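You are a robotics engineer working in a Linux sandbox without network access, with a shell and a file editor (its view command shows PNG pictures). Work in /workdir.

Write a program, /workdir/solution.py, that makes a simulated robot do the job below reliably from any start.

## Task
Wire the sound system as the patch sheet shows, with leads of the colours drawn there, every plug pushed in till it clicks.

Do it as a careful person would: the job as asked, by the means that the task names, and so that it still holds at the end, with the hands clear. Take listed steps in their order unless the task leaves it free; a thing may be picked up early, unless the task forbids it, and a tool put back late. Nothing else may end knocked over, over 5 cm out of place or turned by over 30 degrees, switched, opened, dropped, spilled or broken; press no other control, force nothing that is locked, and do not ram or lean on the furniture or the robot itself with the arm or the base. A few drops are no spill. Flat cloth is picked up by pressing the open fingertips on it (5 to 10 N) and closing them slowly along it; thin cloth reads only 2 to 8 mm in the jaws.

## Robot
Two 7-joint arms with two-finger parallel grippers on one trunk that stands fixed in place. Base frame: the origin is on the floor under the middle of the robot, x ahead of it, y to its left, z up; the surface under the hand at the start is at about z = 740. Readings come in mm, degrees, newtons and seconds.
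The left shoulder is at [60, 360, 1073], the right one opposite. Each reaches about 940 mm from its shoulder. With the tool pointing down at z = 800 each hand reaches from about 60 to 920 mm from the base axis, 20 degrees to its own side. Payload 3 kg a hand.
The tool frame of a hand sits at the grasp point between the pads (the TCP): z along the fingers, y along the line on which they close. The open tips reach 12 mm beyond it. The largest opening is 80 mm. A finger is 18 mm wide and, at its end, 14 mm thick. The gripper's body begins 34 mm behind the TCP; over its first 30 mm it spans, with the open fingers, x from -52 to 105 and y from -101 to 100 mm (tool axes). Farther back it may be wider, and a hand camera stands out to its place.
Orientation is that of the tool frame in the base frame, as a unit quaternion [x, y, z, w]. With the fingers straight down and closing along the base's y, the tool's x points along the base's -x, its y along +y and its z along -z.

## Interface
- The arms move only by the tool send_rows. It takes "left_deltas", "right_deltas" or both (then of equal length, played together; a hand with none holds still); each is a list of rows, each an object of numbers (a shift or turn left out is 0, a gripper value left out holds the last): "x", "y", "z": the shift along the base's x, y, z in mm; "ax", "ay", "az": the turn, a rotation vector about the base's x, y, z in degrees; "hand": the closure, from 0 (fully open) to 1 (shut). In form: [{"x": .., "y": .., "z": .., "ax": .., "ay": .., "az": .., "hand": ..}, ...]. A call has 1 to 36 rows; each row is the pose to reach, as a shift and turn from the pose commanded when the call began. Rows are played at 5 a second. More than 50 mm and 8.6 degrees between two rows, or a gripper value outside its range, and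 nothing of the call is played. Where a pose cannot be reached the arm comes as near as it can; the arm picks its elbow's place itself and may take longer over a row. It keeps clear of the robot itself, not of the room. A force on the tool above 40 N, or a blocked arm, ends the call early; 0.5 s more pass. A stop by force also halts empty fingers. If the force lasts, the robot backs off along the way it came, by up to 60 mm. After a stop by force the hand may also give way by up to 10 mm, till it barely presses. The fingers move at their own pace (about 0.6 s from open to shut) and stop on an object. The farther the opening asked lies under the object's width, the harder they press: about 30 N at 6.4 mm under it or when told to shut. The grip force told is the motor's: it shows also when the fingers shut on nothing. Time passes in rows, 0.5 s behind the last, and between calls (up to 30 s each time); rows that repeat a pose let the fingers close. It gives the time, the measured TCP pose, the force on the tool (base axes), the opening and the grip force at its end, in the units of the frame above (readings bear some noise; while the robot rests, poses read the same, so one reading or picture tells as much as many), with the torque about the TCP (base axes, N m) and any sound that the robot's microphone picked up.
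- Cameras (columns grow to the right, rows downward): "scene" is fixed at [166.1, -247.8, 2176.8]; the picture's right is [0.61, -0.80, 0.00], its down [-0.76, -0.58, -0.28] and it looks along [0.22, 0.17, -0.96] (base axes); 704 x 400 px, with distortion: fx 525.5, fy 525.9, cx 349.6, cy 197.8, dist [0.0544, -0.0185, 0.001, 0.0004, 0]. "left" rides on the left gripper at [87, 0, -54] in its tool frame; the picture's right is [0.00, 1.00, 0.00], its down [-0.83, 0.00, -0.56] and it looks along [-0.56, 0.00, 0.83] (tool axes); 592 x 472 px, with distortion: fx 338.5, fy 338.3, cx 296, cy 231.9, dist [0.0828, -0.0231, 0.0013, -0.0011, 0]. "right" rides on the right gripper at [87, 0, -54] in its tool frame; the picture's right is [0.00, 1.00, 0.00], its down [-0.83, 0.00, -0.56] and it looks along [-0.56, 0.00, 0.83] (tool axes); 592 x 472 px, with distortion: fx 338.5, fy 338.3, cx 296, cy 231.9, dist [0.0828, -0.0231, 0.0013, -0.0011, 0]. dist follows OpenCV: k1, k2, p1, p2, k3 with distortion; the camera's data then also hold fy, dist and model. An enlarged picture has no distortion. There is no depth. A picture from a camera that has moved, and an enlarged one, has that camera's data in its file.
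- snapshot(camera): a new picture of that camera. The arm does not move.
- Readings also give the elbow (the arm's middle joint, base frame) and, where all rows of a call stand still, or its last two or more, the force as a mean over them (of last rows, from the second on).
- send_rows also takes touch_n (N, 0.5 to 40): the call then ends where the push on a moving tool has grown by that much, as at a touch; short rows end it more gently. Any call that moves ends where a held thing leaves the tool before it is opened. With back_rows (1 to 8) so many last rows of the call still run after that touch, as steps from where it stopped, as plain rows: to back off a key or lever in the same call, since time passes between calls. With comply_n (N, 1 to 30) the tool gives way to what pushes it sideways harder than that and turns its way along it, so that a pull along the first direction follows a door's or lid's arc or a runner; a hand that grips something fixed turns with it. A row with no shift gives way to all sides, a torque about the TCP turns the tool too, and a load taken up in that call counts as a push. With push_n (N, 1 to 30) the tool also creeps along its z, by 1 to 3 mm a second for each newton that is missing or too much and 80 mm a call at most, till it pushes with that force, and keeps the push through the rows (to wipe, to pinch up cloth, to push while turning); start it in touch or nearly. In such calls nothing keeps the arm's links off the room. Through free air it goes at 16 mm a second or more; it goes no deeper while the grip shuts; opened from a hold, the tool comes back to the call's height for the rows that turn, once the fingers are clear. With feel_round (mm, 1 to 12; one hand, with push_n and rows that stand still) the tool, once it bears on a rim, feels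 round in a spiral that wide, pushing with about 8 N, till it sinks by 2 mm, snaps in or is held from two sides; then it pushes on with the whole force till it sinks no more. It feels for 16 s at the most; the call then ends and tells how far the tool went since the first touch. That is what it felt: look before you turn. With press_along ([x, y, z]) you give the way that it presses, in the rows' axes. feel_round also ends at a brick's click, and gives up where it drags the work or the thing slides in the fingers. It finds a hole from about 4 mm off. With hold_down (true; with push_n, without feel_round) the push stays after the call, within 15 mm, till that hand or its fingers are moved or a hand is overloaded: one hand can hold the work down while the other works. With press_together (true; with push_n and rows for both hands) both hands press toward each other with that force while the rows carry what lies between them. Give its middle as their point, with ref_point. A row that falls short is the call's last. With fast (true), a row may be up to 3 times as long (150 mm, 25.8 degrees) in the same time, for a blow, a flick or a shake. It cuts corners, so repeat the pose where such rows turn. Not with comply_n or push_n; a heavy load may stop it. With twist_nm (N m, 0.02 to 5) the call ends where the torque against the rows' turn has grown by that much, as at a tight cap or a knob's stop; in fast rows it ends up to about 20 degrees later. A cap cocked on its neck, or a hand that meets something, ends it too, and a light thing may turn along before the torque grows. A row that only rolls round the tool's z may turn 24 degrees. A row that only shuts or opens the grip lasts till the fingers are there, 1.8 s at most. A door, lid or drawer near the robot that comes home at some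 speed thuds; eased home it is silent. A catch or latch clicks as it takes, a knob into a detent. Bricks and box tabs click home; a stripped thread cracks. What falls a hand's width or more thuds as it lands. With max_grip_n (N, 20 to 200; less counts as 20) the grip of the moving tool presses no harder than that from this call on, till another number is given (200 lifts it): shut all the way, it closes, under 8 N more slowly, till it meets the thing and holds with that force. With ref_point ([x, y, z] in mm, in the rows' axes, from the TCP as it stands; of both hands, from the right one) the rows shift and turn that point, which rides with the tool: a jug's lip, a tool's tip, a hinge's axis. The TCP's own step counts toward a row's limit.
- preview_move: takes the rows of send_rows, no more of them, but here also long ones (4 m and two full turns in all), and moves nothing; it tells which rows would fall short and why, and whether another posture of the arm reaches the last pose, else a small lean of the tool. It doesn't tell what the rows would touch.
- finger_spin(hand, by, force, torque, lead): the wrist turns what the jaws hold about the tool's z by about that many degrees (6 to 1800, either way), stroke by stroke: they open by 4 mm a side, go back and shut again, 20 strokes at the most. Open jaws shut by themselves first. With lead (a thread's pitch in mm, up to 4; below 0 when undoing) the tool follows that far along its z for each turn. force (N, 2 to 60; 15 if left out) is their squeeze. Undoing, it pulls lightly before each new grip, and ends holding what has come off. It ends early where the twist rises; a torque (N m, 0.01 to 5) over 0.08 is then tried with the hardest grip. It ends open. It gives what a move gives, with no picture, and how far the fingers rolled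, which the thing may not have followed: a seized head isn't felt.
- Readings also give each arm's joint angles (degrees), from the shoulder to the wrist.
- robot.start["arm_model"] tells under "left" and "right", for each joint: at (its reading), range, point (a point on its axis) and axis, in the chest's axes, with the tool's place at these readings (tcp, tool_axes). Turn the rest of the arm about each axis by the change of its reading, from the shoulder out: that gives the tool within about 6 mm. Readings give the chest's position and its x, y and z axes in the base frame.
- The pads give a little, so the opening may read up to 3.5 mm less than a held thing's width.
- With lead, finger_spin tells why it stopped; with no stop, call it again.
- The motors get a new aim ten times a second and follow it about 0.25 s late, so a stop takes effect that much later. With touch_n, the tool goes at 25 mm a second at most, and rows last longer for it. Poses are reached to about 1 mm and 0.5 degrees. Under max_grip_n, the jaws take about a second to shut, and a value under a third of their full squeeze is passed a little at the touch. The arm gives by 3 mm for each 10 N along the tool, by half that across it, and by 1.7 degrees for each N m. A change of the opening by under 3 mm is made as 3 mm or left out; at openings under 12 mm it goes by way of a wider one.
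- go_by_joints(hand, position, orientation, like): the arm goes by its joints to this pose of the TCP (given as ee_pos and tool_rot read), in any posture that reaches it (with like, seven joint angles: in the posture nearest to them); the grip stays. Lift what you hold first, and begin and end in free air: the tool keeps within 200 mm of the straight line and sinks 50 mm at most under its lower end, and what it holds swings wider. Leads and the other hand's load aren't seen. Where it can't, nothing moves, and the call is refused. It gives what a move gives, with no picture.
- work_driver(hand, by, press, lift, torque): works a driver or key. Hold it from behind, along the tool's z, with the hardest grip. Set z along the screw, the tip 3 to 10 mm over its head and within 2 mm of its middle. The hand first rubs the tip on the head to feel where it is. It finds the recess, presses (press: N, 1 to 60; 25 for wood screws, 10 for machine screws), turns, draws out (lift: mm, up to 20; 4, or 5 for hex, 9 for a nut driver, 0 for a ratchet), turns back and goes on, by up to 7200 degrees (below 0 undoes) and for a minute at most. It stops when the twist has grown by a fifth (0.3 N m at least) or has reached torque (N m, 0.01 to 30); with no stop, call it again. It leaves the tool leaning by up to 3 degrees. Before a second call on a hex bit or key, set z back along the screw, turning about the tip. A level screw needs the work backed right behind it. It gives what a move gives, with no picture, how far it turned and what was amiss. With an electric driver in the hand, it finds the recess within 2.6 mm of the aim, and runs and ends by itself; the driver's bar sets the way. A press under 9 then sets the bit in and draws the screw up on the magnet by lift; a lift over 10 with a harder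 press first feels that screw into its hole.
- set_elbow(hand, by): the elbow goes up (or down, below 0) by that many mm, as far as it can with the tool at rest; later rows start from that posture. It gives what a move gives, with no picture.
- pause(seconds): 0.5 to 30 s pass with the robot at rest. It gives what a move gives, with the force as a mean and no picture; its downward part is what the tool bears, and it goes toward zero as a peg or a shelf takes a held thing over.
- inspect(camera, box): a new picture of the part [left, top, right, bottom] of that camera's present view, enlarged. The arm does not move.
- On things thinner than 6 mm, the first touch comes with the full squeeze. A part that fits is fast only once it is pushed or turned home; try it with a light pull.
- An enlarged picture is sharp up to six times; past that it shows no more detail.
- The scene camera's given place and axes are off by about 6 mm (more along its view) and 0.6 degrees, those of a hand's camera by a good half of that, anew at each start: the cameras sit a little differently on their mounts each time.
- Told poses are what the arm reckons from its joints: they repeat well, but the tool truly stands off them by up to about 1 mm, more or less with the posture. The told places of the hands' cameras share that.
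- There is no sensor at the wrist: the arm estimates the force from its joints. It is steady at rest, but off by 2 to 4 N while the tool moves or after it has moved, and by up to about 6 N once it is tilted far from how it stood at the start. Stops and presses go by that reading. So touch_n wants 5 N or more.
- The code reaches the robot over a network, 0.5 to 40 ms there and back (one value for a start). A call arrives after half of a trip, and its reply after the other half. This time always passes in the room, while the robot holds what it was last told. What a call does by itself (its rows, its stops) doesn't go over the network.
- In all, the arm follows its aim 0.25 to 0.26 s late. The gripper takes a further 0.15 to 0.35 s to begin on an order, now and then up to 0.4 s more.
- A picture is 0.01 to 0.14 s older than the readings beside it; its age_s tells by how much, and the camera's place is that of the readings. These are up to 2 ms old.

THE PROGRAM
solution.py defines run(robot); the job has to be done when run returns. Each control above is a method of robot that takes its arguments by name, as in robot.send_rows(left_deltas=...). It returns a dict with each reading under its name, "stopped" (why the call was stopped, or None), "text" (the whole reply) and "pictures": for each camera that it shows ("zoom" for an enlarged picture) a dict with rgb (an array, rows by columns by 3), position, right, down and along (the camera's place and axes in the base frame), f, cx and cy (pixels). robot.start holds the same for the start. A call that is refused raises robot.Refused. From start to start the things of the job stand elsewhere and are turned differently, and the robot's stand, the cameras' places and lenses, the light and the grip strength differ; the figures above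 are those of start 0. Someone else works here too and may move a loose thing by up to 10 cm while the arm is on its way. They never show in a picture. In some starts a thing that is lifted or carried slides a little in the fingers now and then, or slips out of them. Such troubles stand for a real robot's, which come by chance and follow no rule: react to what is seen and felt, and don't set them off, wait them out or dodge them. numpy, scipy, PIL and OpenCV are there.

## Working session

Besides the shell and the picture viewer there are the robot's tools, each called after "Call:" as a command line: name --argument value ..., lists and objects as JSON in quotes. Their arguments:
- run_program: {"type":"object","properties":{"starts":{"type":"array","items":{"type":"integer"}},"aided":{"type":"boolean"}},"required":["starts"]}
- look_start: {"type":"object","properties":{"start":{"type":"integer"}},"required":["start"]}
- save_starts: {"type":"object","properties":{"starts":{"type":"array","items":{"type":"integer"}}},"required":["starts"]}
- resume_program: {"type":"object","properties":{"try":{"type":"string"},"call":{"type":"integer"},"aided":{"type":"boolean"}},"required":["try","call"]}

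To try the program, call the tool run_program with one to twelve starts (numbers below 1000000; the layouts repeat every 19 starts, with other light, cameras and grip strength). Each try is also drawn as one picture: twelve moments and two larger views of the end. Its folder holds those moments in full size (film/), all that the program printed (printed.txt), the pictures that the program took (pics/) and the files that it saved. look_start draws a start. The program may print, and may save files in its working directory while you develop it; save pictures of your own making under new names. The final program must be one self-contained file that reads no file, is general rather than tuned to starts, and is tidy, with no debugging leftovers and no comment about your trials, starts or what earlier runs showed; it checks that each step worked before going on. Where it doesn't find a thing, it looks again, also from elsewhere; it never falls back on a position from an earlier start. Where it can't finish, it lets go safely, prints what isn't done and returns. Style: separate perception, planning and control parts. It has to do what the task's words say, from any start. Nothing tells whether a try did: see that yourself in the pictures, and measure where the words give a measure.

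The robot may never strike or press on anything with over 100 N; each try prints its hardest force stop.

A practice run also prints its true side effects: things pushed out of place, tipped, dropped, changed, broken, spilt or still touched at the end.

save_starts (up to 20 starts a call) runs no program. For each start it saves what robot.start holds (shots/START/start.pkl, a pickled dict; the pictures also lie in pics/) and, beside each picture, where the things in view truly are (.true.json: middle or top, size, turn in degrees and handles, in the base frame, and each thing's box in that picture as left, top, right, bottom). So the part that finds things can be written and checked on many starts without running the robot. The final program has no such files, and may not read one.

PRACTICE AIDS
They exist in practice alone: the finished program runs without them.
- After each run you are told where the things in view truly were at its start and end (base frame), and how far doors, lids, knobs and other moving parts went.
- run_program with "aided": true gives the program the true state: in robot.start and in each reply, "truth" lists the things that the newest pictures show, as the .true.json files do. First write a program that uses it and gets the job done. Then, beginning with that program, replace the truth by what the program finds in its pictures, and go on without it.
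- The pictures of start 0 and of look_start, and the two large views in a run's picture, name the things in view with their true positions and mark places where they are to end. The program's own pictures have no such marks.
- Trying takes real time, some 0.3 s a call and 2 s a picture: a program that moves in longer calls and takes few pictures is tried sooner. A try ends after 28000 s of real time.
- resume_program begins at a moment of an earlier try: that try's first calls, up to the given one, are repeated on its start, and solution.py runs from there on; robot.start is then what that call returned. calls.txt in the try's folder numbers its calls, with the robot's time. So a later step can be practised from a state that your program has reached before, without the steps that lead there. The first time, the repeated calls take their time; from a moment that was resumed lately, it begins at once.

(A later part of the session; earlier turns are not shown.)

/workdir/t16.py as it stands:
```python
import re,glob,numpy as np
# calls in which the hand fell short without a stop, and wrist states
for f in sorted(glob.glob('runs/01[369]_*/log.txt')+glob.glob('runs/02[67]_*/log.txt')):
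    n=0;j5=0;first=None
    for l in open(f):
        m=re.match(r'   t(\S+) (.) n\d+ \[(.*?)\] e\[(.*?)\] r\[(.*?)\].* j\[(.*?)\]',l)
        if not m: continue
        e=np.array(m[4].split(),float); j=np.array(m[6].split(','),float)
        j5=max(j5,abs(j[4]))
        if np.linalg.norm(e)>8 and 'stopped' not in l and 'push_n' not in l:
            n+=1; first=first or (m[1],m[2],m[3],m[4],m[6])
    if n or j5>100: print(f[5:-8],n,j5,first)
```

Call:
run_program --starts '[164,165,166,167,168,169,170,171,172,173,174,175]'

```text
start 164: the program ran to its end; ended at 754 s after 369 calls; force stops 0; side effects: none; picture: runs/038_start164/film.png
truly, at the start (base frame, mm): jack lead middle [383.0, 409.0, 743.0]; jack plug middle [525.0, 407.0, 748.0], turned -105.0 degrees; jack plug middle [508.0, 341.0, 748.0], turned -105.0 degrees; jack lead middle [337.0, 174.0, 743.0]; jack plug middle [478.0, 195.0, 748.0], turned -95.0 degrees; jack plug middle [472.0, 128.0, 748.0], turned -95.0 degrees; jack lead middle [348.0, 40.0, 743.0]; jack plug middle [487.0, 68.0, 748.0], turned -93.0 degrees; jack plug middle [484.0, 0.0, 748.0], turned -93.0 degrees; jack lead middle [346.0, -139.0, 743.0]; jack plug middle [474.0, -77.0, 748.0], turned -78.0 degrees; jack plug middle [488.0, -144.0, 748.0], turned -78.0 degrees; jack lead middle [363.0, -307.0, 743.0]; jack plug middle [466.0, -208.0, 748.0], turned -59.0 degrees; jack plug middle [500.0, -268.0, 748.0], turned -60.0 degrees; jack lead middle [308.0, -384.0, 745.0]
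truly, at the end (base frame, mm): jack lead middle [451.0, 234.0, 766.0]; jack plug middle [584.0, 300.0, 786.0], turned -90.0 degrees; jack plug middle [584.0, 178.0, 786.0], turned -90.0 degrees; jack lead middle [449.0, 192.0, 764.0]; jack plug middle [584.0, 255.0, 786.0], turned -90.0 degrees; jack plug middle [584.0, 133.0, 786.0], turned -90.0 degrees; jack lead middle [457.0, -18.0, 763.0]; jack plug middle [584.0, 88.0, 786.0], turned -90.0 degrees; jack plug middle [584.0, -124.0, 786.0], turned -90.0 degrees; jack lead middle [456.0, -63.0, 764.0]; jack plug middle [584.0, 43.0, 786.0], turned -90.0 degrees; jack plug middle [584.0, -169.0, 786.0], turned -90.0 degrees; jack lead middle [484.0, -171.0, 773.0]; jack plug middle [584.0, -2.0, 786.0], turned -90.0 degrees; jack plug middle [584.0, -340.0, 786.0], turned -90.0 degrees; jack lead middle [488.0, -218.0, 782.0]
All leads are wired.
SUMMARY {'STEP': 13, 'SCAN': 13, 'FETCH': 1, 'MISSED': 0, 'PUSH': 12, 'snap': 12, 'RESEAT': 0, 'SNAG': 0, 'TRACK': 0, 'pop': 0, 'thud': 0} real 1487

start 165: the program ran to its end; ended at 846 s after 403 calls; force stops 0; side effects: none; picture: runs/038_start165/film.png
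truly, at the start (base frame, mm): jack lead middle [477.0, 345.0, 743.0]; jack plug middle [617.0, 371.0, 748.0], turned -93.0 degrees; jack plug middle [613.0, 303.0, 748.0], turned -93.0 degrees; jack lead middle [440.0, 169.0, 743.0]; jack plug middle [571.0, 224.0, 748.0], turned -81.0 degrees; jack plug middle [582.0, 157.0, 748.0], turned -81.0 degrees; jack lead middle [444.0, -29.0, 745.0]; jack plug middle [548.0, 69.0, 748.0], turned -60.0 degrees; jack plug middle [582.0, 8.0, 748.0], turned -62.0 degrees; jack lead middle [427.0, -23.0, 746.0]; jack plug middle [571.0, -68.0, 748.0], turned -119.0 degrees; jack plug middle [520.0, -120.0, 748.0], turned -121.0 degrees; jack lead middle [455.0, -232.0, 743.0]; jack plug middle [587.0, -178.0, 748.0], turned -82.0 degrees; jack plug middle [598.0, -245.0, 748.0], turned -82.0 degrees; jack lead middle [359.0, -248.0, 744.0]
truly, at the end (base frame, mm): jack lead middle [548.0, 237.0, 765.0]; jack plug middle [684.0, 300.0, 786.0], turned -90.0 degrees; jack plug middle [682.0, 176.0, 786.0], turned -90.0 degrees; jack lead middle [548.0, 192.0, 764.0]; jack plug middle [684.0, 255.0, 786.0], turned -90.0 degrees; jack plug middle [682.0, 131.0, 786.0], turned -90.0 degrees; jack lead middle [558.0, -51.0, 763.0]; jack plug middle [683.0, 41.0, 786.0], turned -90.0 degrees; jack plug middle [684.0, -169.0, 786.0], turned -91.0 degrees; jack lead middle [556.0, -29.0, 764.0]; jack plug middle [681.0, 85.0, 786.0], turned -89.0 degrees; jack plug middle [684.0, -124.0, 786.0], turned -90.0 degrees; jack lead middle [583.0, -219.0, 775.0]; jack plug middle [684.0, -49.0, 786.0], turned -89.0 degrees; jack plug middle [677.0, -393.0, 787.0], turned -87.0 degrees; jack lead middle [583.0, -188.0, 779.0]
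All leads are wired.
SUMMARY {'STEP': 15, 'SCAN': 14, 'FETCH': 1, 'MISSED': 0, 'PUSH': 13, 'snap': 12, 'RESEAT': 0, 'SNAG': 0, 'TRACK': 0, 'pop': 0, 'thud': 0} real 1737

start 166: the program ran to its end; ended at 762 s after 375 calls; force stops 0; side effects: none; picture: runs/038_start166/film.png
truly, at the start (base frame, mm): jack lead middle [375.0, 332.0, 743.0]; jack plug middle [516.0, 350.0, 748.0], turned -97.0 degrees; jack plug middle [508.0, 282.0, 748.0], turned -97.0 degrees; jack lead middle [351.0, 191.0, 743.0]; jack plug middle [490.0, 230.0, 748.0], turned -87.0 degrees; jack plug middle [489.0, 169.0, 748.0], turned -86.0 degrees; jack lead middle [337.0, 61.0, 746.0]; jack plug middle [477.0, 53.0, 748.0], turned 91.0 degrees; jack plug middle [449.0, -1.0, 750.0], turned 52.0 degrees; jack lead middle [362.0, -51.0, 743.0]; jack plug middle [505.0, -59.0, 748.0], turned -107.0 degrees; jack plug middle [485.0, -124.0, 748.0], turned -107.0 degrees; jack lead middle [353.0, -258.0, 745.0]; jack plug middle [486.0, -199.0, 748.0], turned -76.0 degrees; jack plug middle [493.0, -264.0, 748.0], turned -80.0 degrees; jack lead middle [374.0, -337.0, 745.0]
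truly, at the end (base frame, mm): jack lead middle [449.0, 242.0, 765.0]; jack plug middle [584.0, 311.0, 786.0], turned -89.0 degrees; jack plug middle [584.0, 178.0, 786.0], turned -90.0 degrees; jack lead middle [450.0, 199.0, 764.0]; jack plug middle [584.0, 267.0, 786.0], turned -90.0 degrees; jack plug middle [584.0, 133.0, 786.0], turned -90.0 degrees; jack lead middle [459.0, -53.0, 768.0]; jack plug middle [584.0, -169.0, 786.0], turned 89.0 degrees; jack plug middle [584.0, 42.0, 786.0], turned 90.0 degrees; jack lead middle [457.0, -29.0, 766.0]; jack plug middle [584.0, 87.0, 786.0], turned -90.0 degrees; jack plug middle [584.0, -125.0, 786.0], turned -90.0 degrees; jack lead middle [483.0, -171.0, 777.0]; jack plug middle [584.0, -3.0, 786.0], turned -90.0 degrees; jack plug middle [584.0, -340.0, 786.0], turned -90.0 degrees; jack lead middle [484.0, -214.0, 776.0]
All leads are wired.
SUMMARY {'STEP': 13, 'SCAN': 13, 'FETCH': 1, 'MISSED': 0, 'PUSH': 12, 'snap': 12, 'RESEAT': 0, 'SNAG': 0, 'TRACK': 2, 'pop': 0, 'thud': 0} real 1571

start 167: the program ran to its end; ended at 843 s after 399 calls; force stops 0; side effects: none; picture: runs/038_start167/film.png
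truly, at the start (base frame, mm): jack lead middle [433.0, 254.0, 745.0]; jack plug middle [566.0, 307.0, 748.0], turned -80.0 degrees; jack plug middle [574.0, 238.0, 748.0], turned -82.0 degrees; jack lead middle [393.0, 187.0, 745.0]; jack plug middle [534.0, 184.0, 748.0], turned -106.0 degrees; jack plug middle [519.0, 115.0, 748.0], turned -106.0 degrees; jack lead middle [399.0, 43.0, 743.0]; jack plug middle [541.0, 37.0, 748.0], turned -106.0 degrees; jack plug middle [522.0, -28.0, 748.0], turned -106.0 degrees; jack lead middle [418.0, -119.0, 743.0]; jack plug middle [560.0, -123.0, 748.0], turned -105.0 degrees; jack plug middle [542.0, -189.0, 748.0], turned -105.0 degrees; jack lead middle [393.0, -238.0, 746.0]; jack plug middle [522.0, -226.0, 750.0], turned 103.0 degrees; jack plug middle [517.0, -297.0, 748.0], turned 60.0 degrees; jack lead middle [390.0, -364.0, 743.0]
truly, at the end (base frame, mm): jack lead middle [499.0, 185.0, 766.0]; jack plug middle [634.0, 250.0, 786.0], turned -90.0 degrees; jack plug middle [634.0, 128.0, 786.0], turned -90.0 degrees; jack lead middle [510.0, 122.0, 766.0]; jack plug middle [634.0, 205.0, 786.0], turned -90.0 degrees; jack plug middle [634.0, 83.0, 786.0], turned -90.0 degrees; jack lead middle [506.0, -70.0, 765.0]; jack plug middle [634.0, 37.0, 786.0], turned -90.0 degrees; jack plug middle [634.0, -175.0, 786.0], turned -90.0 degrees; jack lead middle [506.0, -114.0, 763.0]; jack plug middle [634.0, -8.0, 786.0], turned -90.0 degrees; jack plug middle [634.0, -220.0, 786.0], turned -90.0 degrees; jack lead middle [533.0, -227.0, 777.0]; jack plug middle [619.0, -400.0, 786.0], turned 93.0 degrees; jack plug middle [634.0, -53.0, 786.0], turned 90.0 degrees; jack lead middle [533.0, -271.0, 776.0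]
All leads are wired.
SUMMARY {'STEP': 15, 'SCAN': 15, 'FETCH': 3, 'MISSED': 0, 'PUSH': 12, 'snap': 12, 'RESEAT': 0, 'SNAG': 0, 'TRACK': 1, 'pop': 0, 'thud': 0} real 1637

start 168: the program ran to its end; ended at 699 s after 337 calls; force stops 0; side effects: none; picture: runs/038_start168/film.png
truly, at the start (base frame, mm): jack lead middle [311.0, 219.0, 743.0]; jack plug middle [433.0, 292.0, 748.0], turned -73.0 degrees; jack plug middle [453.0, 227.0, 748.0], turned -73.0 degrees; jack lead middle [374.0, 125.0, 743.0]; jack plug middle [513.0, 155.0, 748.0], turned -92.0 degrees; jack plug middle [511.0, 87.0, 748.0], turned -92.0 degrees; jack lead middle [342.0, -39.0, 743.0]; jack plug middle [467.0, 28.0, 748.0], turned -76.0 degrees; jack plug middle [484.0, -38.0, 748.0], turned -76.0 degrees; jack lead middle [366.0, -187.0, 743.0]; jack plug middle [492.0, -120.0, 748.0], turned -76.0 degrees; jack plug middle [508.0, -186.0, 748.0], turned -76.0 degrees; jack lead middle [322.0, -281.0, 743.0]; jack plug middle [457.0, -237.0, 748.0], turned -86.0 degrees; jack plug middle [462.0, -305.0, 748.0], turned -86.0 degrees; jack lead middle [321.0, -423.0, 743.0]
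truly, at the end (base frame, mm): jack lead middle [463.0, 148.0, 768.0]; jack plug middle [584.0, 83.0, 786.0], turned -90.0 degrees; jack plug middle [584.0, 212.0, 786.0], turned -90.0 degrees; jack lead middle [449.0, 192.0, 764.0]; jack plug middle [584.0, 257.0, 786.0], turned -90.0 degrees; jack plug middle [584.0, 128.0, 786.0], turned -90.0 degrees; jack lead middle [457.0, -67.0, 763.0]; jack plug middle [584.0, 38.0, 786.0], turned -90.0 degrees; jack plug middle [584.0, -174.0, 786.0], turned -90.0 degrees; jack lead middle [456.0, -114.0, 764.0]; jack plug middle [584.0, -7.0, 786.0], turned -90.0 degrees; jack plug middle [584.0, -219.0, 786.0], turned -90.0 degrees; jack lead middle [476.0, -217.0, 773.0]; jack plug middle [584.0, -53.0, 786.0], turned -90.0 degrees; jack plug middle [571.0, -391.0, 787.0], turned -98.0 degrees; jack lead middle [474.0, -261.0, 770.0]
All leads are wired.
SUMMARY {'STEP': 12, 'SCAN': 12, 'FETCH': 0, 'MISSED': 0, 'PUSH': 12, 'snap': 12, 'RESEAT': 0, 'SNAG': 0, 'TRACK': 1, 'pop': 0, 'thud': 0} real 1436

start 169: the program ran to its end; ended at 906 s after 431 calls; force stops 0; side effects: none; picture: runs/038_start169/film.png
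truly, at the start (base frame, mm): jack lead middle [489.0, 390.0, 746.0]; jack plug middle [589.0, 488.0, 748.0], turned -62.0 degrees; jack plug middle [632.0, 426.0, 748.0], turned -62.0 degrees; jack lead middle [430.0, 376.0, 744.0]; jack plug middle [564.0, 329.0, 748.0], turned -125.0 degrees; jack plug middle [527.0, 272.0, 748.0], turned -119.0 degrees; jack lead middle [492.0, 158.0, 743.0]; jack plug middle [625.0, 209.0, 748.0], turned -83.0 degrees; jack plug middle [633.0, 142.0, 748.0], turned -83.0 degrees; jack lead middle [418.0, 37.0, 743.0]; jack plug middle [552.0, 88.0, 748.0], turned -83.0 degrees; jack plug middle [560.0, 21.0, 748.0], turned -83.0 degrees; jack lead middle [480.0, -111.0, 745.0]; jack plug middle [616.0, -46.0, 748.0], turned -76.0 degrees; jack plug middle [613.0, -113.0, 748.0], turned -74.0 degrees; jack lead middle [460.0, -202.0, 745.0]
truly, at the end (base frame, mm): jack lead middle [549.0, 389.0, 764.0]; jack plug middle [684.0, 450.0, 786.0], turned -90.0 degrees; jack plug middle [684.0, 328.0, 786.0], turned -90.0 degrees; jack lead middle [549.0, 342.0, 766.0]; jack plug middle [684.0, 405.0, 787.0], turned -90.0 degrees; jack plug middle [684.0, 283.0, 786.0], turned -90.0 degrees; jack lead middle [557.0, 96.0, 765.0]; jack plug middle [684.0, 192.0, 786.0], turned -90.0 degrees; jack plug middle [684.0, -20.0, 786.0], turned -90.0 degrees; jack lead middle [558.0, 119.0, 765.0]; jack plug middle [684.0, 237.0, 786.0], turned -90.0 degrees; jack plug middle [684.0, 25.0, 786.0], turned -90.0 degrees; jack lead middle [584.0, -21.0, 773.0]; jack plug middle [684.0, 147.0, 786.0], turned -89.0 degrees; jack plug middle [684.0, -190.0, 786.0], turned -90.0 degrees; jack lead middle [584.0, -67.0, 775.0]
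All leads are wired.
SUMMARY {'STEP': 15, 'SCAN': 23, 'FETCH': 3, 'MISSED': 0, 'PUSH': 12, 'snap': 12, 'RESEAT': 0, 'SNAG': 0, 'TRACK': 0, 'pop': 0, 'thud': 0} real 1732

start 170: the program ran to its end; ended at 752 s after 363 calls; force stops 0; side effects: none; picture: runs/038_start170/film.png
truly, at the start (base frame, mm): jack lead middle [467.0, 440.0, 743.0]; jack plug middle [603.0, 483.0, 748.0], turned -86.0 degrees; jack plug middle [607.0, 416.0, 748.0], turned -86.0 degrees; jack lead middle [527.0, 251.0, 744.0]; jack plug middle [637.0, 339.0, 748.0], turned -65.0 degrees; jack plug middle [669.0, 279.0, 748.0], turned -65.0 degrees; jack lead middle [523.0, 215.0, 746.0]; jack plug middle [670.0, 216.0, 748.0], turned -97.0 degrees; jack plug middle [644.0, 147.0, 748.0], turned -105.0 degrees; jack lead middle [531.0, 36.0, 743.0]; jack plug middle [650.0, 110.0, 748.0], turned -68.0 degrees; jack plug middle [676.0, 47.0, 748.0], turned -68.0 degrees; jack lead middle [425.0, -61.0, 745.0]; jack plug middle [556.0, -6.0, 748.0], turned -79.0 degrees; jack plug middle [567.0, -73.0, 748.0], turned -83.0 degrees; jack lead middle [508.0, -123.0, 743.0]
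truly, at the end (base frame, mm): jack lead middle [612.0, 397.0, 766.0]; jack plug middle [734.0, 328.0, 786.0], turned -90.0 degrees; jack plug middle [734.0, 450.0, 786.0], turned -90.0 degrees; jack lead middle [599.0, 338.0, 764.0]; jack plug middle [734.0, 405.0, 786.0], turned -90.0 degrees; jack plug middle [734.0, 283.0, 786.0], turned -90.0 degrees; jack lead middle [608.0, 100.0, 765.0]; jack plug middle [734.0, 193.0, 786.0], turned -90.0 degrees; jack plug middle [734.0, -20.0, 786.0], turned -90.0 degrees; jack lead middle [608.0, 123.0, 764.0]; jack plug middle [734.0, 238.0, 786.0], turned -90.0 degrees; jack plug middle [734.0, 25.0, 786.0], turned -90.0 degrees; jack lead middle [634.0, -21.0, 774.0]; jack plug middle [734.0, 148.0, 786.0], turned -90.0 degrees; jack plug middle [734.0, -190.0, 787.0], turned -90.0 degrees; jack lead middle [634.0, -67.0, 772.0]
All leads are wired.
SUMMARY {'STEP': 13, 'SCAN': 13, 'FETCH': 1, 'MISSED': 0, 'PUSH': 12, 'snap': 12, 'RESEAT': 0, 'SNAG': 0, 'TRACK': 1, 'pop': 0, 'thud': 0} real 1513

start 171: the program ran to its end; ended at 682 s after 337 calls; force stops 0; side effects: none; picture: runs/038_start171/film.png
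truly, at the start (base frame, mm): jack lead middle [399.0, 239.0, 745.0]; jack plug middle [544.0, 281.0, 748.0], turned -86.0 degrees; jack plug middle [530.0, 214.0, 748.0], turned -82.0 degrees; jack lead middle [378.0, 160.0, 745.0]; jack plug middle [510.0, 167.0, 748.0], turned -104.0 degrees; jack plug middle [517.0, 103.0, 748.0], turned -102.0 degrees; jack lead middle [444.0, -85.0, 743.0]; jack plug middle [554.0, 11.0, 748.0], turned -61.0 degrees; jack plug middle [580.0, -52.0, 748.0], turned -64.0 degrees; jack lead middle [419.0, -157.0, 746.0]; jack plug middle [553.0, -116.0, 748.0], turned -88.0 degrees; jack plug middle [562.0, -182.0, 748.0], turned -87.0 degrees; jack lead middle [350.0, -220.0, 745.0]; jack plug middle [492.0, -235.0, 748.0], turned -106.0 degrees; jack plug middle [469.0, -298.0, 748.0], turned -111.0 degrees; jack lead middle [428.0, -460.0, 743.0]
truly, at the end (base frame, mm): jack lead middle [499.0, 187.0, 764.0]; jack plug middle [634.0, 250.0, 786.0], turned -90.0 degrees; jack plug middle [634.0, 128.0, 786.0], turned -90.0 degrees; jack lead middle [499.0, 143.0, 766.0]; jack plug middle [634.0, 205.0, 787.0], turned -90.0 degrees; jack plug middle [634.0, 83.0, 786.0], turned -90.0 degrees; jack lead middle [529.0, -82.0, 766.0]; jack plug middle [634.0, -7.0, 786.0], turned -90.0 degrees; jack plug middle [634.0, -219.0, 786.0], turned -91.0 degrees; jack lead middle [534.0, -76.0, 767.0]; jack plug middle [634.0, 37.0, 786.0], turned -89.0 degrees; jack plug middle [634.0, -174.0, 786.0], turned -90.0 degrees; jack lead middle [536.0, -212.0, 771.0]; jack plug middle [634.0, -53.0, 786.0], turned -89.0 degrees; jack plug middle [634.0, -390.0, 786.0], turned -91.0 degrees; jack lead middle [534.0, -266.0, 772.0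]
All leads are wired.
SUMMARY {'STEP': 12, 'SCAN': 12, 'FETCH': 0, 'MISSED': 0, 'PUSH': 12, 'snap': 12, 'RESEAT': 0, 'SNAG': 0, 'TRACK': 0, 'pop': 0, 'thud': 0} real 1470

start 172: the program ran to its end; ended at 702 s after 347 calls; force stops 0; side effects: none; picture: runs/038_start172/film.png
truly, at the start (base frame, mm): jack lead middle [287.0, 398.0, 743.0]; jack plug middle [433.0, 378.0, 748.0], turned -109.0 degrees; jack plug middle [402.0, 332.0, 748.0], turned -104.0 degrees; jack lead middle [345.0, 232.0, 743.0]; jack plug middle [484.0, 274.0, 748.0], turned -82.0 degrees; jack plug middle [483.0, 207.0, 748.0], turned -88.0 degrees; jack lead middle [341.0, 72.0, 743.0]; jack plug middle [463.0, 146.0, 748.0], turned -73.0 degrees; jack plug middle [483.0, 81.0, 748.0], turned -73.0 degrees; jack lead middle [334.0, -42.0, 743.0]; jack plug middle [475.0, -22.0, 748.0], turned -96.0 degrees; jack plug middle [469.0, -90.0, 748.0], turned -96.0 degrees; jack lead middle [368.0, -165.0, 743.0]; jack plug middle [508.0, -137.0, 748.0], turned -93.0 degrees; jack plug middle [505.0, -205.0, 748.0], turned -93.0 degrees; jack lead middle [392.0, -297.0, 743.0]
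truly, at the end (base frame, mm): jack lead middle [449.0, 286.0, 765.0]; jack plug middle [584.0, 350.0, 786.0], turned -90.0 degrees; jack plug middle [584.0, 228.0, 786.0], turned -90.0 degrees; jack lead middle [449.0, 245.0, 764.0]; jack plug middle [584.0, 305.0, 786.0], turned -90.0 degrees; jack plug middle [584.0, 183.0, 786.0], turned -90.0 degrees; jack lead middle [456.0, 32.0, 764.0]; jack plug middle [584.0, 138.0, 786.0], turned -90.0 degrees; jack plug middle [584.0, -75.0, 786.0], turned -90.0 degrees; jack lead middle [457.0, -14.0, 762.0]; jack plug middle [584.0, 93.0, 786.0], turned -90.0 degrees; jack plug middle [584.0, -120.0, 786.0], turned -90.0 degrees; jack lead middle [484.0, -121.0, 774.0]; jack plug middle [584.0, 48.0, 786.0], turned -90.0 degrees; jack plug middle [583.0, -290.0, 787.0], turned -91.0 degrees; jack lead middle [484.0, -166.0, 772.0]
All leads are wired.
SUMMARY {'STEP': 12, 'SCAN': 13, 'FETCH': 0, 'MISSED': 0, 'PUSH': 12, 'snap': 12, 'RESEAT': 0, 'SNAG': 0, 'TRACK': 0, 'pop': 0, 'thud': 0} real 1433

start 173: the program ran to its end; ended at 697 s after 344 calls; force stops 0; side effects: none; picture: runs/038_start173/film.png
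truly, at the start (base frame, mm): jack lead middle [429.0, 434.0, 745.0]; jack plug middle [572.0, 467.0, 748.0], turned -89.0 degrees; jack plug middle [562.0, 404.0, 748.0], turned -87.0 degrees; jack lead middle [472.0, 353.0, 745.0]; jack plug middle [611.0, 357.0, 748.0], turned -104.0 degrees; jack plug middle [603.0, 289.0, 748.0], turned -101.0 degrees; jack lead middle [467.0, 227.0, 743.0]; jack plug middle [608.0, 204.0, 748.0], turned -113.0 degrees; jack plug middle [581.0, 141.0, 748.0], turned -113.0 degrees; jack lead middle [471.0, 58.0, 743.0]; jack plug middle [610.0, 29.0, 748.0], turned -116.0 degrees; jack plug middle [581.0, -33.0, 748.0], turned -116.0 degrees; jack lead middle [422.0, -118.0, 743.0]; jack plug middle [561.0, -82.0, 748.0], turned -89.0 degrees; jack plug middle [561.0, -150.0, 748.0], turned -89.0 degrees; jack lead middle [438.0, -303.0, 743.0]
truly, at the end (base frame, mm): jack lead middle [549.0, 331.0, 768.0]; jack plug middle [684.0, 400.0, 786.0], turned -90.0 degrees; jack plug middle [684.0, 278.0, 786.0], turned -90.0 degrees; jack lead middle [559.0, 271.0, 767.0]; jack plug middle [684.0, 355.0, 786.0], turned -90.0 degrees; jack plug middle [684.0, 233.0, 786.0], turned -90.0 degrees; jack lead middle [557.0, 44.0, 764.0]; jack plug middle [684.0, 143.0, 786.0], turned -90.0 degrees; jack plug middle [684.0, -69.0, 786.0], turned -90.0 degrees; jack lead middle [560.0, 69.0, 763.0]; jack plug middle [684.0, 187.0, 786.0], turned -89.0 degrees; jack plug middle [684.0, -24.0, 786.0], turned -90.0 degrees; jack lead middle [584.0, -70.0, 773.0]; jack plug middle [684.0, 98.0, 786.0], turned -90.0 degrees; jack plug middle [684.0, -240.0, 786.0], turned -90.0 degrees; jack lead middle [584.0, -117.0, 774.0]
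All leads are wired.
SUMMARY {'STEP': 12, 'SCAN': 12, 'FETCH': 0, 'MISSED': 0, 'PUSH': 12, 'snap': 12, 'RESEAT': 0, 'SNAG': 0, 'TRACK': 0, 'pop': 0, 'thud': 0} real 1467

start 174: the program ran to its end; ended at 755 s after 369 calls; force stops 0; side effects: none; picture: runs/038_start174/film.png
truly, at the start (base frame, mm): jack lead middle [383.0, 365.0, 743.0]; jack plug middle [522.0, 392.0, 748.0], turned -93.0 degrees; jack plug middle [519.0, 324.0, 748.0], turned -93.0 degrees; jack lead middle [351.0, 130.0, 744.0]; jack plug middle [455.0, 226.0, 748.0], turned -61.0 degrees; jack plug middle [489.0, 167.0, 748.0], turned -61.0 degrees; jack lead middle [336.0, 86.0, 744.0]; jack plug middle [476.0, 117.0, 748.0], turned -87.0 degrees; jack plug middle [472.0, 49.0, 748.0], turned -92.0 degrees; jack lead middle [303.0, -105.0, 743.0]; jack plug middle [422.0, -27.0, 748.0], turned -70.0 degrees; jack plug middle [445.0, -91.0, 748.0], turned -70.0 degrees; jack lead middle [385.0, -191.0, 743.0]; jack plug middle [524.0, -161.0, 748.0], turned -92.0 degrees; jack plug middle [522.0, -229.0, 748.0], turned -92.0 degrees; jack lead middle [373.0, -309.0, 743.0]
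truly, at the end (base frame, mm): jack lead middle [449.0, 238.0, 764.0]; jack plug middle [584.0, 300.0, 786.0], turned -90.0 degrees; jack plug middle [584.0, 178.0, 786.0], turned -90.0 degrees; jack lead middle [458.0, 161.0, 765.0]; jack plug middle [584.0, 255.0, 786.0], turned -90.0 degrees; jack plug middle [584.0, 133.0, 786.0], turned -90.0 degrees; jack lead middle [462.0, 4.0, 763.0]; jack plug middle [584.0, 88.0, 786.0], turned -90.0 degrees; jack plug middle [584.0, -124.0, 786.0], turned -91.0 degrees; jack lead middle [472.0, -60.0, 775.0]; jack plug middle [584.0, -169.0, 786.0], turned -94.0 degrees; jack plug middle [584.0, 43.0, 786.0], turned -90.0 degrees; jack lead middle [486.0, -173.0, 770.0]; jack plug middle [584.0, -2.0, 786.0], turned -90.0 degrees; jack plug middle [581.0, -345.0, 786.0], turned -88.0 degrees; jack lead middle [487.0, -220.0, 771.0]
All leads are wired.
SUMMARY {'STEP': 13, 'SCAN': 15, 'FETCH': 1, 'MISSED': 0, 'PUSH': 12, 'snap': 12, 'RESEAT': 0, 'SNAG': 0, 'TRACK': 2, 'pop': 0, 'thud': 0} real 1578

start 175: the program ran to its end; ended at 826 s after 391 calls; force stops 0; side effects: none; picture: runs/038_start175/film.png
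truly, at the start (base frame, mm): jack lead middle [389.0, 439.0, 743.0]; jack plug middle [531.0, 428.0, 748.0], turned -108.0 degrees; jack plug middle [510.0, 363.0, 748.0], turned -108.0 degrees; jack lead middle [358.0, 330.0, 743.0]; jack plug middle [491.0, 279.0, 748.0], turned -125.0 degrees; jack plug middle [452.0, 223.0, 748.0], turned -125.0 degrees; jack lead middle [337.0, 137.0, 745.0]; jack plug middle [477.0, 134.0, 748.0], turned -104.0 degrees; jack plug middle [465.0, 71.0, 748.0], turned -107.0 degrees; jack lead middle [396.0, 46.0, 743.0]; jack plug middle [529.0, -2.0, 748.0], turned -124.0 degrees; jack plug middle [494.0, -59.0, 748.0], turned -125.0 degrees; jack lead middle [339.0, -202.0, 745.0]; jack plug middle [452.0, -131.0, 748.0], turned -76.0 degrees; jack plug middle [492.0, -206.0, 748.0], turned -82.0 degrees; jack lead middle [315.0, -233.0, 744.0]
truly, at the end (base frame, mm): jack lead middle [449.0, 287.0, 765.0]; jack plug middle [584.0, 350.0, 786.0], turned -90.0 degrees; jack plug middle [584.0, 228.0, 786.0], turned -90.0 degrees; jack lead middle [449.0, 245.0, 764.0]; jack plug middle [584.0, 305.0, 786.0], turned -90.0 degrees; jack plug middle [584.0, 183.0, 786.0], turned -90.0 degrees; jack lead middle [458.0, 29.0, 763.0]; jack plug middle [584.0, 138.0, 786.0], turned -90.0 degrees; jack plug middle [584.0, -75.0, 786.0], turned -90.0 degrees; jack lead middle [457.0, -10.0, 763.0]; jack plug middle [584.0, 93.0, 786.0], turned -90.0 degrees; jack plug middle [584.0, -120.0, 786.0], turned -90.0 degrees; jack lead middle [487.0, -126.0, 772.0]; jack plug middle [584.0, 48.0, 786.0], turned -89.0 degrees; jack plug middle [584.0, -290.0, 786.0], turned -90.0 degrees; jack lead middle [488.0, -160.0, 775.0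]
All leads are wired.
SUMMARY {'STEP': 14, 'SCAN': 22, 'FETCH': 2, 'MISSED': 0, 'PUSH': 12, 'snap': 12, 'RESEAT': 0, 'SNAG': 0, 'TRACK': 0, 'pop': 0, 'thud': 0} real 1602
```

```bash
cd /workdir; for r in 165 168 174 166 167; do echo == $r; grep -h "^PUSH\|^TRACK\|^SEATS\|^UNWIND\|^MISSED\|^SNAG" runs/038_start$r/log.txt | grep -v "True True" | cut -c1-330; done; grep -c UNWIND runs/038_*/log.txt; sed -i 's#runs/01\[369\]_\*/log.txt#runs/03[89]_*/log.txt#; s#runs/02\[67\]_\*/log.txt#runs/04*_*/log.txt#' t16.py; python3 t16.py
```

```text
== 165
UNWIND right [-27.7, 3.9, 35.7, 112.4, 1.3, 89.0, 8.0] 534.4 [ 531.1 -289.7 1068.4]
UNWIND right [-27.5, 4.2, 36.4, 111.9, 1.4, 89.3, 9.1] 576.9 [ 530.7 -281.8 1069.3]
UNWIND right [39.5, 9.3, -21.1, 105.2, 10.6, 90.2, 15.8] 700.3 [ 531.8 -160.2 1069.2]
PUSH (3, 2) False False [-52.4  33.7  29.9] [-0.02  1.48 -0.11]
SEATS {(0, 2): [0.7, -1.0], (0, 1): [0.2, -0.0], (1, 1): [1.3, -1.0], (1, 0): [1.0, 0.0], (1, 3): [1.3, -0.5], (1, 2): [-1.7, -1.5], (1, 4): [2.0, -2.5], (1, 5): [1.8, -2.0], (2, 1): [0.7, -1.0], (2, 0): [-0.0, -0.0], (3, 1): [0.2, 0.0], (3, 2): [1.5, -0.9]}
== 168
TRACK 0 (array([11.  , -0.06,  0.  ]), np.float64(0.0))
SEATS {(0, 1): [0.5, 1.0], (0, 2): [0.7, -1.0], (1, 0): [1.0, 1.0], (1, 1): [1.0, -0.0], (1, 3): [1.5, -0.0], (1, 2): [1.5, -1.0], (1, 4): [2.0, -1.5], (1, 5): [2.5, -1.0], (2, 1): [0.5, -0.0], (2, 0): [-0.2, 1.0], (3, 1): [0.9, 1.4], (3, 2): [0.0, 0.0]}
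UNWIND right [64.9, 27.8, -23.0, 86.7, 24.3, 83.5, 36.8] 691.3 [ 460.8  134.3 1028.2]
== 174
UNWIND left [61.7, 34.0, -16.9, 70.5, 27.3, 94.7, 44.1] 458.0 [ 431.5 -192.6 1069.3]
TRACK 3 (array([12.28, -4.3 ,  0.  ]), np.float64(4.5))
UNWIND right [-62.6, -27.6, 56.2, 131.4, 16.6, 90.7, -18.3] 621.8 [ 431.4 -360.  1069.4]
TRACK 1 (array([ 3.01, -0.03,  0.  ]), np.float64(-1.25))
SEATS {(0, 2): [1.0, -1.0], (0, 1): [-0.2, 0.0], (1, 1): [0.7, 0.0], (1, 0): [1.2, 1.0], (1, 2): [1.0, 0.5], (1, 3): [1.0, 1.0], (1, 4): [1.0, -1.0], (1, 5): [0.8, -1.0], (2, 0): [-1.2, 0.5], (2, 1): [0.2, -1.0], (3, 1): [1.5, 1.1], (3, 2): [1.8, -0.9]}
UNWIND right [72.3, 39.0, -33.8, 72.7, 33.6, 90.5, 37.0] 747.5 [ 460.6  186.6 1028.1]
== 166
TRACK 0 (array([14.15, -2.27,  0.  ]), np.float64(3.0))
UNWIND left [41.0, -14.7, -27.3, 130.9, 0.0, 86.4, 16.1] 199.1 [ 430.1  264.4 1068.9]
TRACK 0 (array([4., 7., 0.]), np.float64(-4.0))
SEATS {(0, 2): [1.5, -1.0], (0, 1): [0.5, -0.0], (1, 1): [1.7, 0.0], (1, 0): [1.5, 1.0], (1, 2): [2.0, -1.0], (1, 3): [1.7, 0.0], (1, 4): [1.8, -2.0], (1, 5): [1.8, -2.0], (2, 0): [1.0, 2.0], (2, 1): [1.7, 2.0], (3, 1): [0.0, 0.0], (3, 2): [1.0, 0.0]}
UNWIND right [-94.9, -47.5, 123.0, 72.4, 49.3, 97.1, 30.4] 751.5 [ 459.6  185.  1027.3]
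== 167
UNWIND left [51.4, 13.2, -18.2, 100.4, 17.2, 88.7, 28.9] 389.6 [ 479.3    8.3 1068.5]
UNWIND right [-30.1, -6.4, 38.7, 122.0, 7.2, 87.8, 5.3] 764.8 [ 479.5 -272.2 1069. ]
TRACK 1 (array([ 4.  , -0.03,  0.  ]), np.float64(-1.25))
SEATS {(0, 2): [0.0, -1.0], (0, 1): [0.5, 1.0], (1, 1): [-0.2, -0.0], (1, 0): [-0.0, 0.5], (1, 3): [-0.7, -0.0], (1, 2): [0.0, -1.0], (1, 4): [-0.2, -1.0], (1, 5): [-0.7, -1.0], (2, 1): [-0.0, 0.0], (2, 0): [-2.0, 0.0], (3, 1): [-0.2, -0.0], (3, 2): [-0.2, -0.0]}
UNWIND right [-26.3, 3.8, 46.0, 119.4, 4.1, 76.7, 18.4] 837.5 [ 510.  -183.5 1027.6]
runs/038_start164/log.txt:4
runs/038_start165/log.txt:3
runs/038_start166/log.txt:2
runs/038_start167/log.txt:3
runs/038_start168/log.txt:1
runs/038_start169/log.txt:2
runs/038_start170/log.txt:2
runs/038_start171/log.txt:1
runs/038_start172/log.txt:3
runs/038_start173/log.txt:1
runs/038_start174/log.txt:3
runs/038_start175/log.txt:6
038_start164 0 112.0 None
038_start169 1 70.0 ('646.3', 'l', ' 613.1 -166.6  975.9', '-24.8  18.7  -6.5', '31, 65, 28, 33, -12, 102, 34')
038_start170 3 43.0 ('48.1', 'r', '718.3 -19.9 986.9', '-14.6 -27.2   5.2', '22, 65, 5, 25, 5, 111, 26')
038_start172 5 164.0 ('188.3', 'l', '560.9 227.9 852.6', '  2.3   0.9 -18.4', '11, 36, 9, 103, 163, -33, -150')
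```

View /workdir/runs/038_start168/film.png

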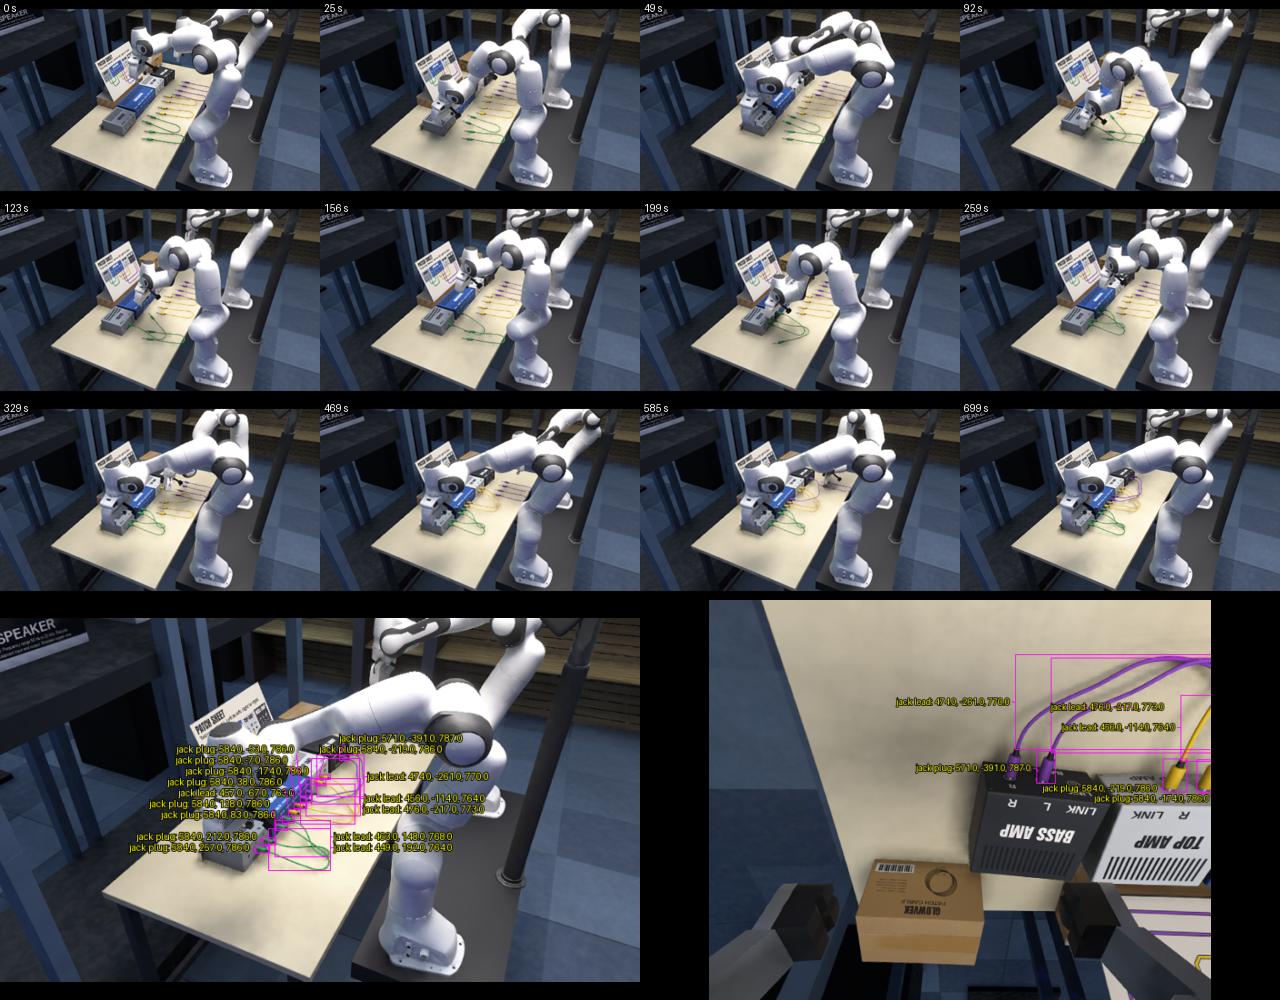

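```bash
cd /workdir && awk '/^   t1[5-9][0-9]\.|^   t20[0-9]\.|^UNWIND|^   ->|^GRASP|^PUSH/' runs/038_start172/log.txt | sed -n 1,60p | cut -c1-175 | grep -n "" | sed -n 5,42p; grep -n "^locate (3\|^PUSH (3\|^PUSH (1, [45]" runs/038_start168/log.txt | cut -c1-140
```

```text
5:   t151.6 l n20 [333.8 431.6 957.8] e[ 0.2 -0.2 -0.4] r[-0.   0.2 -0.2] F[0.6, -1.1, 0.5] w80.0 j[-27, -41, 15, 173, 14, 48, -99]  
6:   t154.4 l n11 [379.7 342.9 975.9] e[ 0.7 -0.6 -0.2] r[-0.  -0.2 -0.2] F[1.4, -0.4, 0.5] w80.0 j[-47, -20, 48, 146, 14, 78, -10]  
7:GRASP 0 True [0.9 0.1 0. ] 0 1.74 0 Grasp(position=array([390.58, 334.92, 754.5 ]), yaw=-14.0, tilt=12, opening=28, along=-2, hover=0.0, gate=array([0., 0., 0.]))
8:   t158.3 l n6 [540.2 226.7 904.4] e[ 0.4  0.7 -0.5] r[ 0.4 -0.  -0.2] F[0.5, -0.3, -0.2] w80.0 j[-43, 10, 56, 142, -24, 26, 33]  
9:   t160.6 l n6 [390.6 334.9 872. ] e[ 0.   0.6 -1. ] r[-0.1 -0.3  0. ] F[1.4, -1.1, 1.4] w27.6 j[-21, -13, 38, 172, 51, 10, -46]  
10:   t162.0 l n2 [390.6 334.9 804.5] e[ 0.6 -0.1 -0.1] r[-0.  -0.  -0.2] F[1.1, -1.0, 0.7] w27.6 j[-2, 13, 20, 153, 118, -6, -116]  
11:   t165.2 l n13 [390.6 334.9 754.5] e[ 0.9  0.2 -0.4] r[-0.1  0.1 -0.1] F[0.6, 0.2, 1.6] w27.6 j[21, 23, -6, 148, 136, 3, -134] {'touch_n': 9.0} 
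12:   t166.3 l n1 [390.6 334.9 754.5] e[ 0.8  0.2 -0.5] r[-0.1  0.1 -0.1] F[0.6, 0.1, 1.5] w14.4 j[21, 23, -6, 148, 136, 3, -134]  
13:   t176.5 l n19 [520.2 229.4 822. ] e[ 0.3  0.2 -0.2] r[-0.1 -0.1 -0.2] F[1.0, -0.4, 0.2] w14.4 j[-10, 35, 39, 120, 126, -31, -113] {'touch_n': 12.0} 
14:   t178.6 l n4 [537.2 229.  792.4] e[ 0.2  0.6 -0.2] r[-0.1  0.1 -0.2] F[0.7, -0.5, 2.0] w14.4 j[-8, 40, 36, 116, 122, -31, -111] {'touch_n': 12.0} 
15:   t184.9 l n4 [537.2 229.  792.4] e[35.7 -1.1  0.1] r[0.6 2.2 1.1] F[-1.3, 1.0, 0.8] w14.4 j[1, 44, 23, 101, 143, -34, -133] {'push_n': 25.0, 'feel_round': 4.0} ['the left to
16:PUSH (1, 0) True True [ 0.7 -0.2  0.1] [-0.    0.4   0.52]
17:   t185.8 l n1 [572.9 227.9 792.6] e[0. 0. 0.] r[0. 0. 0.] F[-1.0, 0.7, 1.1] w24.8 j[1, 44, 24, 101, 143, -34, -133]  
18:   t188.3 l n7 [560.9 227.9 852.6] e[  2.3   0.9 -18.4] r[ 0.  -0.7 -0.1] F[1.7, -0.9, 1.1] w24.8 j[11, 36, 9, 103, 163, -33, -150] {'touch_n': 7.0} ['left hand out of reach, 
19:   t189.9 l n17 [531.  228.8 995. ] e[  26.4    0.7 -144.4] r[-0.5 -0.9  0.1] F[1.6, -0.1, 0.5] w49.6 j[10, 33, 10, 105, 163, -33, -150] {'touch_n': 7.0} ['left hand out of re
20:   t191.2 l n7 [ 430.8  304.1 1069.1] e[ 123.7  -73.4 -215.6] r[  0.  -36.4  -0.5] F[1.7, -0.5, 0.4] w79.6 j[10, 32, 10, 106, 163, -32, -150]  ['left hand out of reach, approa
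21:UNWIND left [9.7, 32.0, 10.1, 106.0, 163.4, -32.5, -149.5] 191.2 [554.5 230.7 853.5]
22:   t192.0 l n7 [ 430.8  304.1 1069.1] e[ 120.8  -72.4 -212.8] r[ -0.1 -36.1  -0.5] F[2.1, -0.5, 0.7] w79.6 j[9, 31, 10, 106, 164, -33, -150]  ['left hand out of reach, approac
23:   t193.8 l n7 [ 380.9  194.  1069.1] e[ 166.6   38.1 -211.1] r[ -0.1 -36.   -0.5] F[1.7, -0.7, 0.7] w79.6 j[9, 31, 11, 107, 164, -33, -150]  ['left hand out of reach, approac
24:UNWIND left [9.2, 30.7, 10.6, 107.4, 163.6, -32.8, -149.5] 193.8 [547.5 232.1 858. ]
25:   -> [4.8, -22.8, -23.7, 140.3, -10.2, 61.0, -12.4] [0.4 0.5 0. ]
26:   t201.7 l n9 [ 380.9  194.  1069.1] e[-0.6 -0.3 -0.2] r[-0.2 -0.   0. ] F[0.6, -0.1, 0.1] w79.6 j[20, -18, 2, 136, 10, 85, 19]  
27:   t205.5 l n8 [366.7 299.7 957.8] e[-0.4  0.5  0.5] r[ 0.1  0.  -0. ] F[1.3, -0.7, 0.5] w79.6 j[7, -33, 5, 169, 4, 44, 54]  
28:   t208.7 l n13 [366.6 429.8 957.8] e[ 0.5 -0.1 -0.5] r[-0.2  0.2  0.2] F[0.1, -1.5, 0.2] w79.6 j[10, -35, -26, 168, -21, 46, -43]  
29:GRASP 0 True [-0.8 -1.5  0. ] -1 1.77 0 Grasp(position=array([452.09, 388.57, 754.5 ]), yaw=49.19999999999999, tilt=12, opening=28, along=-2, hover=0.0, gate=array([0., 0., 0.
30:PUSH (0, 1) True True [1.8 1.2 0.3] [-0.    0.99  0.66]
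31:GRASP 0 True [-0.2 -0.5  0. ] -3 1.75 0 Grasp(position=array([457.06, -89.33, 754.5 ]), yaw=-6.0, tilt=12, opening=28, along=-2, hover=0.0, gate=array([0., 0., 0.]))
32:PUSH (2, 1) True True [3.3 0.4 0.4] [-0.    0.21  0.2 ]
33:GRASP 0 True [0.4 0.9 0. ] -1 1.75 0 Grasp(position=array([489.03,  -3.76, 754.5 ]), yaw=31.19999999999999, tilt=12, opening=28, along=-2, hover=0.0, gate=array([0., 0., 0.]))
34:PUSH (1, 3) True True [ 2.8 -0.7  0. ] [-0.    0.63  0.68]
35:UNWIND left [-31.9, -0.6, 64.3, 117.2, 13.6, 84.6, 28.5] 357.2 [ 431.8   69.5 1068.6]
36:   -> [-31.9, -0.6, 64.3, 117.1, 13.7, 84.7, 28.5] [ 0.3  0.2 -0.1]
37:GRASP 2 True [0.6 0.1 0. ] 0 1.67 0 Grasp(position=array([476.19,  77.06, 754.5 ]), yaw=18.80000000000001, tilt=12, opening=28, along=2, hover=18.0, gate=array([-5.8 , 17.04, 
38:PUSH (2, 0) True True [ 3.2  0.4 -0.4] [-0.    0.81  0.49]
39:GRASP 0 True [-1.2 -1.   0. ] -1 1.76 0 Grasp(position=array([456.47, 135.46, 754.5 ]), yaw=55.19999999999999, tilt=12, opening=28, along=-2, hover=0.0, gate=array([0., 0., 0.
40:PUSH (1, 2) True True [-0.3 -0.3  0.2] [-0.    0.65  0.6 ]
41:GRASP 0 True [0.  0.3 0. ] 0 1.71 0 Grasp(position=array([ 496.83, -137.49,  754.5 ]), yaw=-2.0, tilt=12, opening=28, along=-2, hover=18.0, gate=array([0., 0., 0.]))
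42:PUSH (1, 4) True True [ 2.8  0.  -0.3] [-0.    0.67  0.45]
243:PUSH (1, 4) True True [3.  0.2 0.7] [-0.    1.03  0.56]
257:locate (3, 1) [0, 1, 2] [-0.2 -0.   0. ] -7.3
265:PUSH (3, 1) True True [ 2.3 -0.4 -0.3] [-0.01  0.98  0.43]
279:locate (3, 2) [0, 2] [ 0.1 -0.2  0. ] -7.3
287:PUSH (3, 2) True True [ 3.9 -0.6  0.1] [-0.02  0.92  0.47]
313:PUSH (1, 5) True True [-1.5 -0.  -0.3] [-0.02  0.92  0.33]
```

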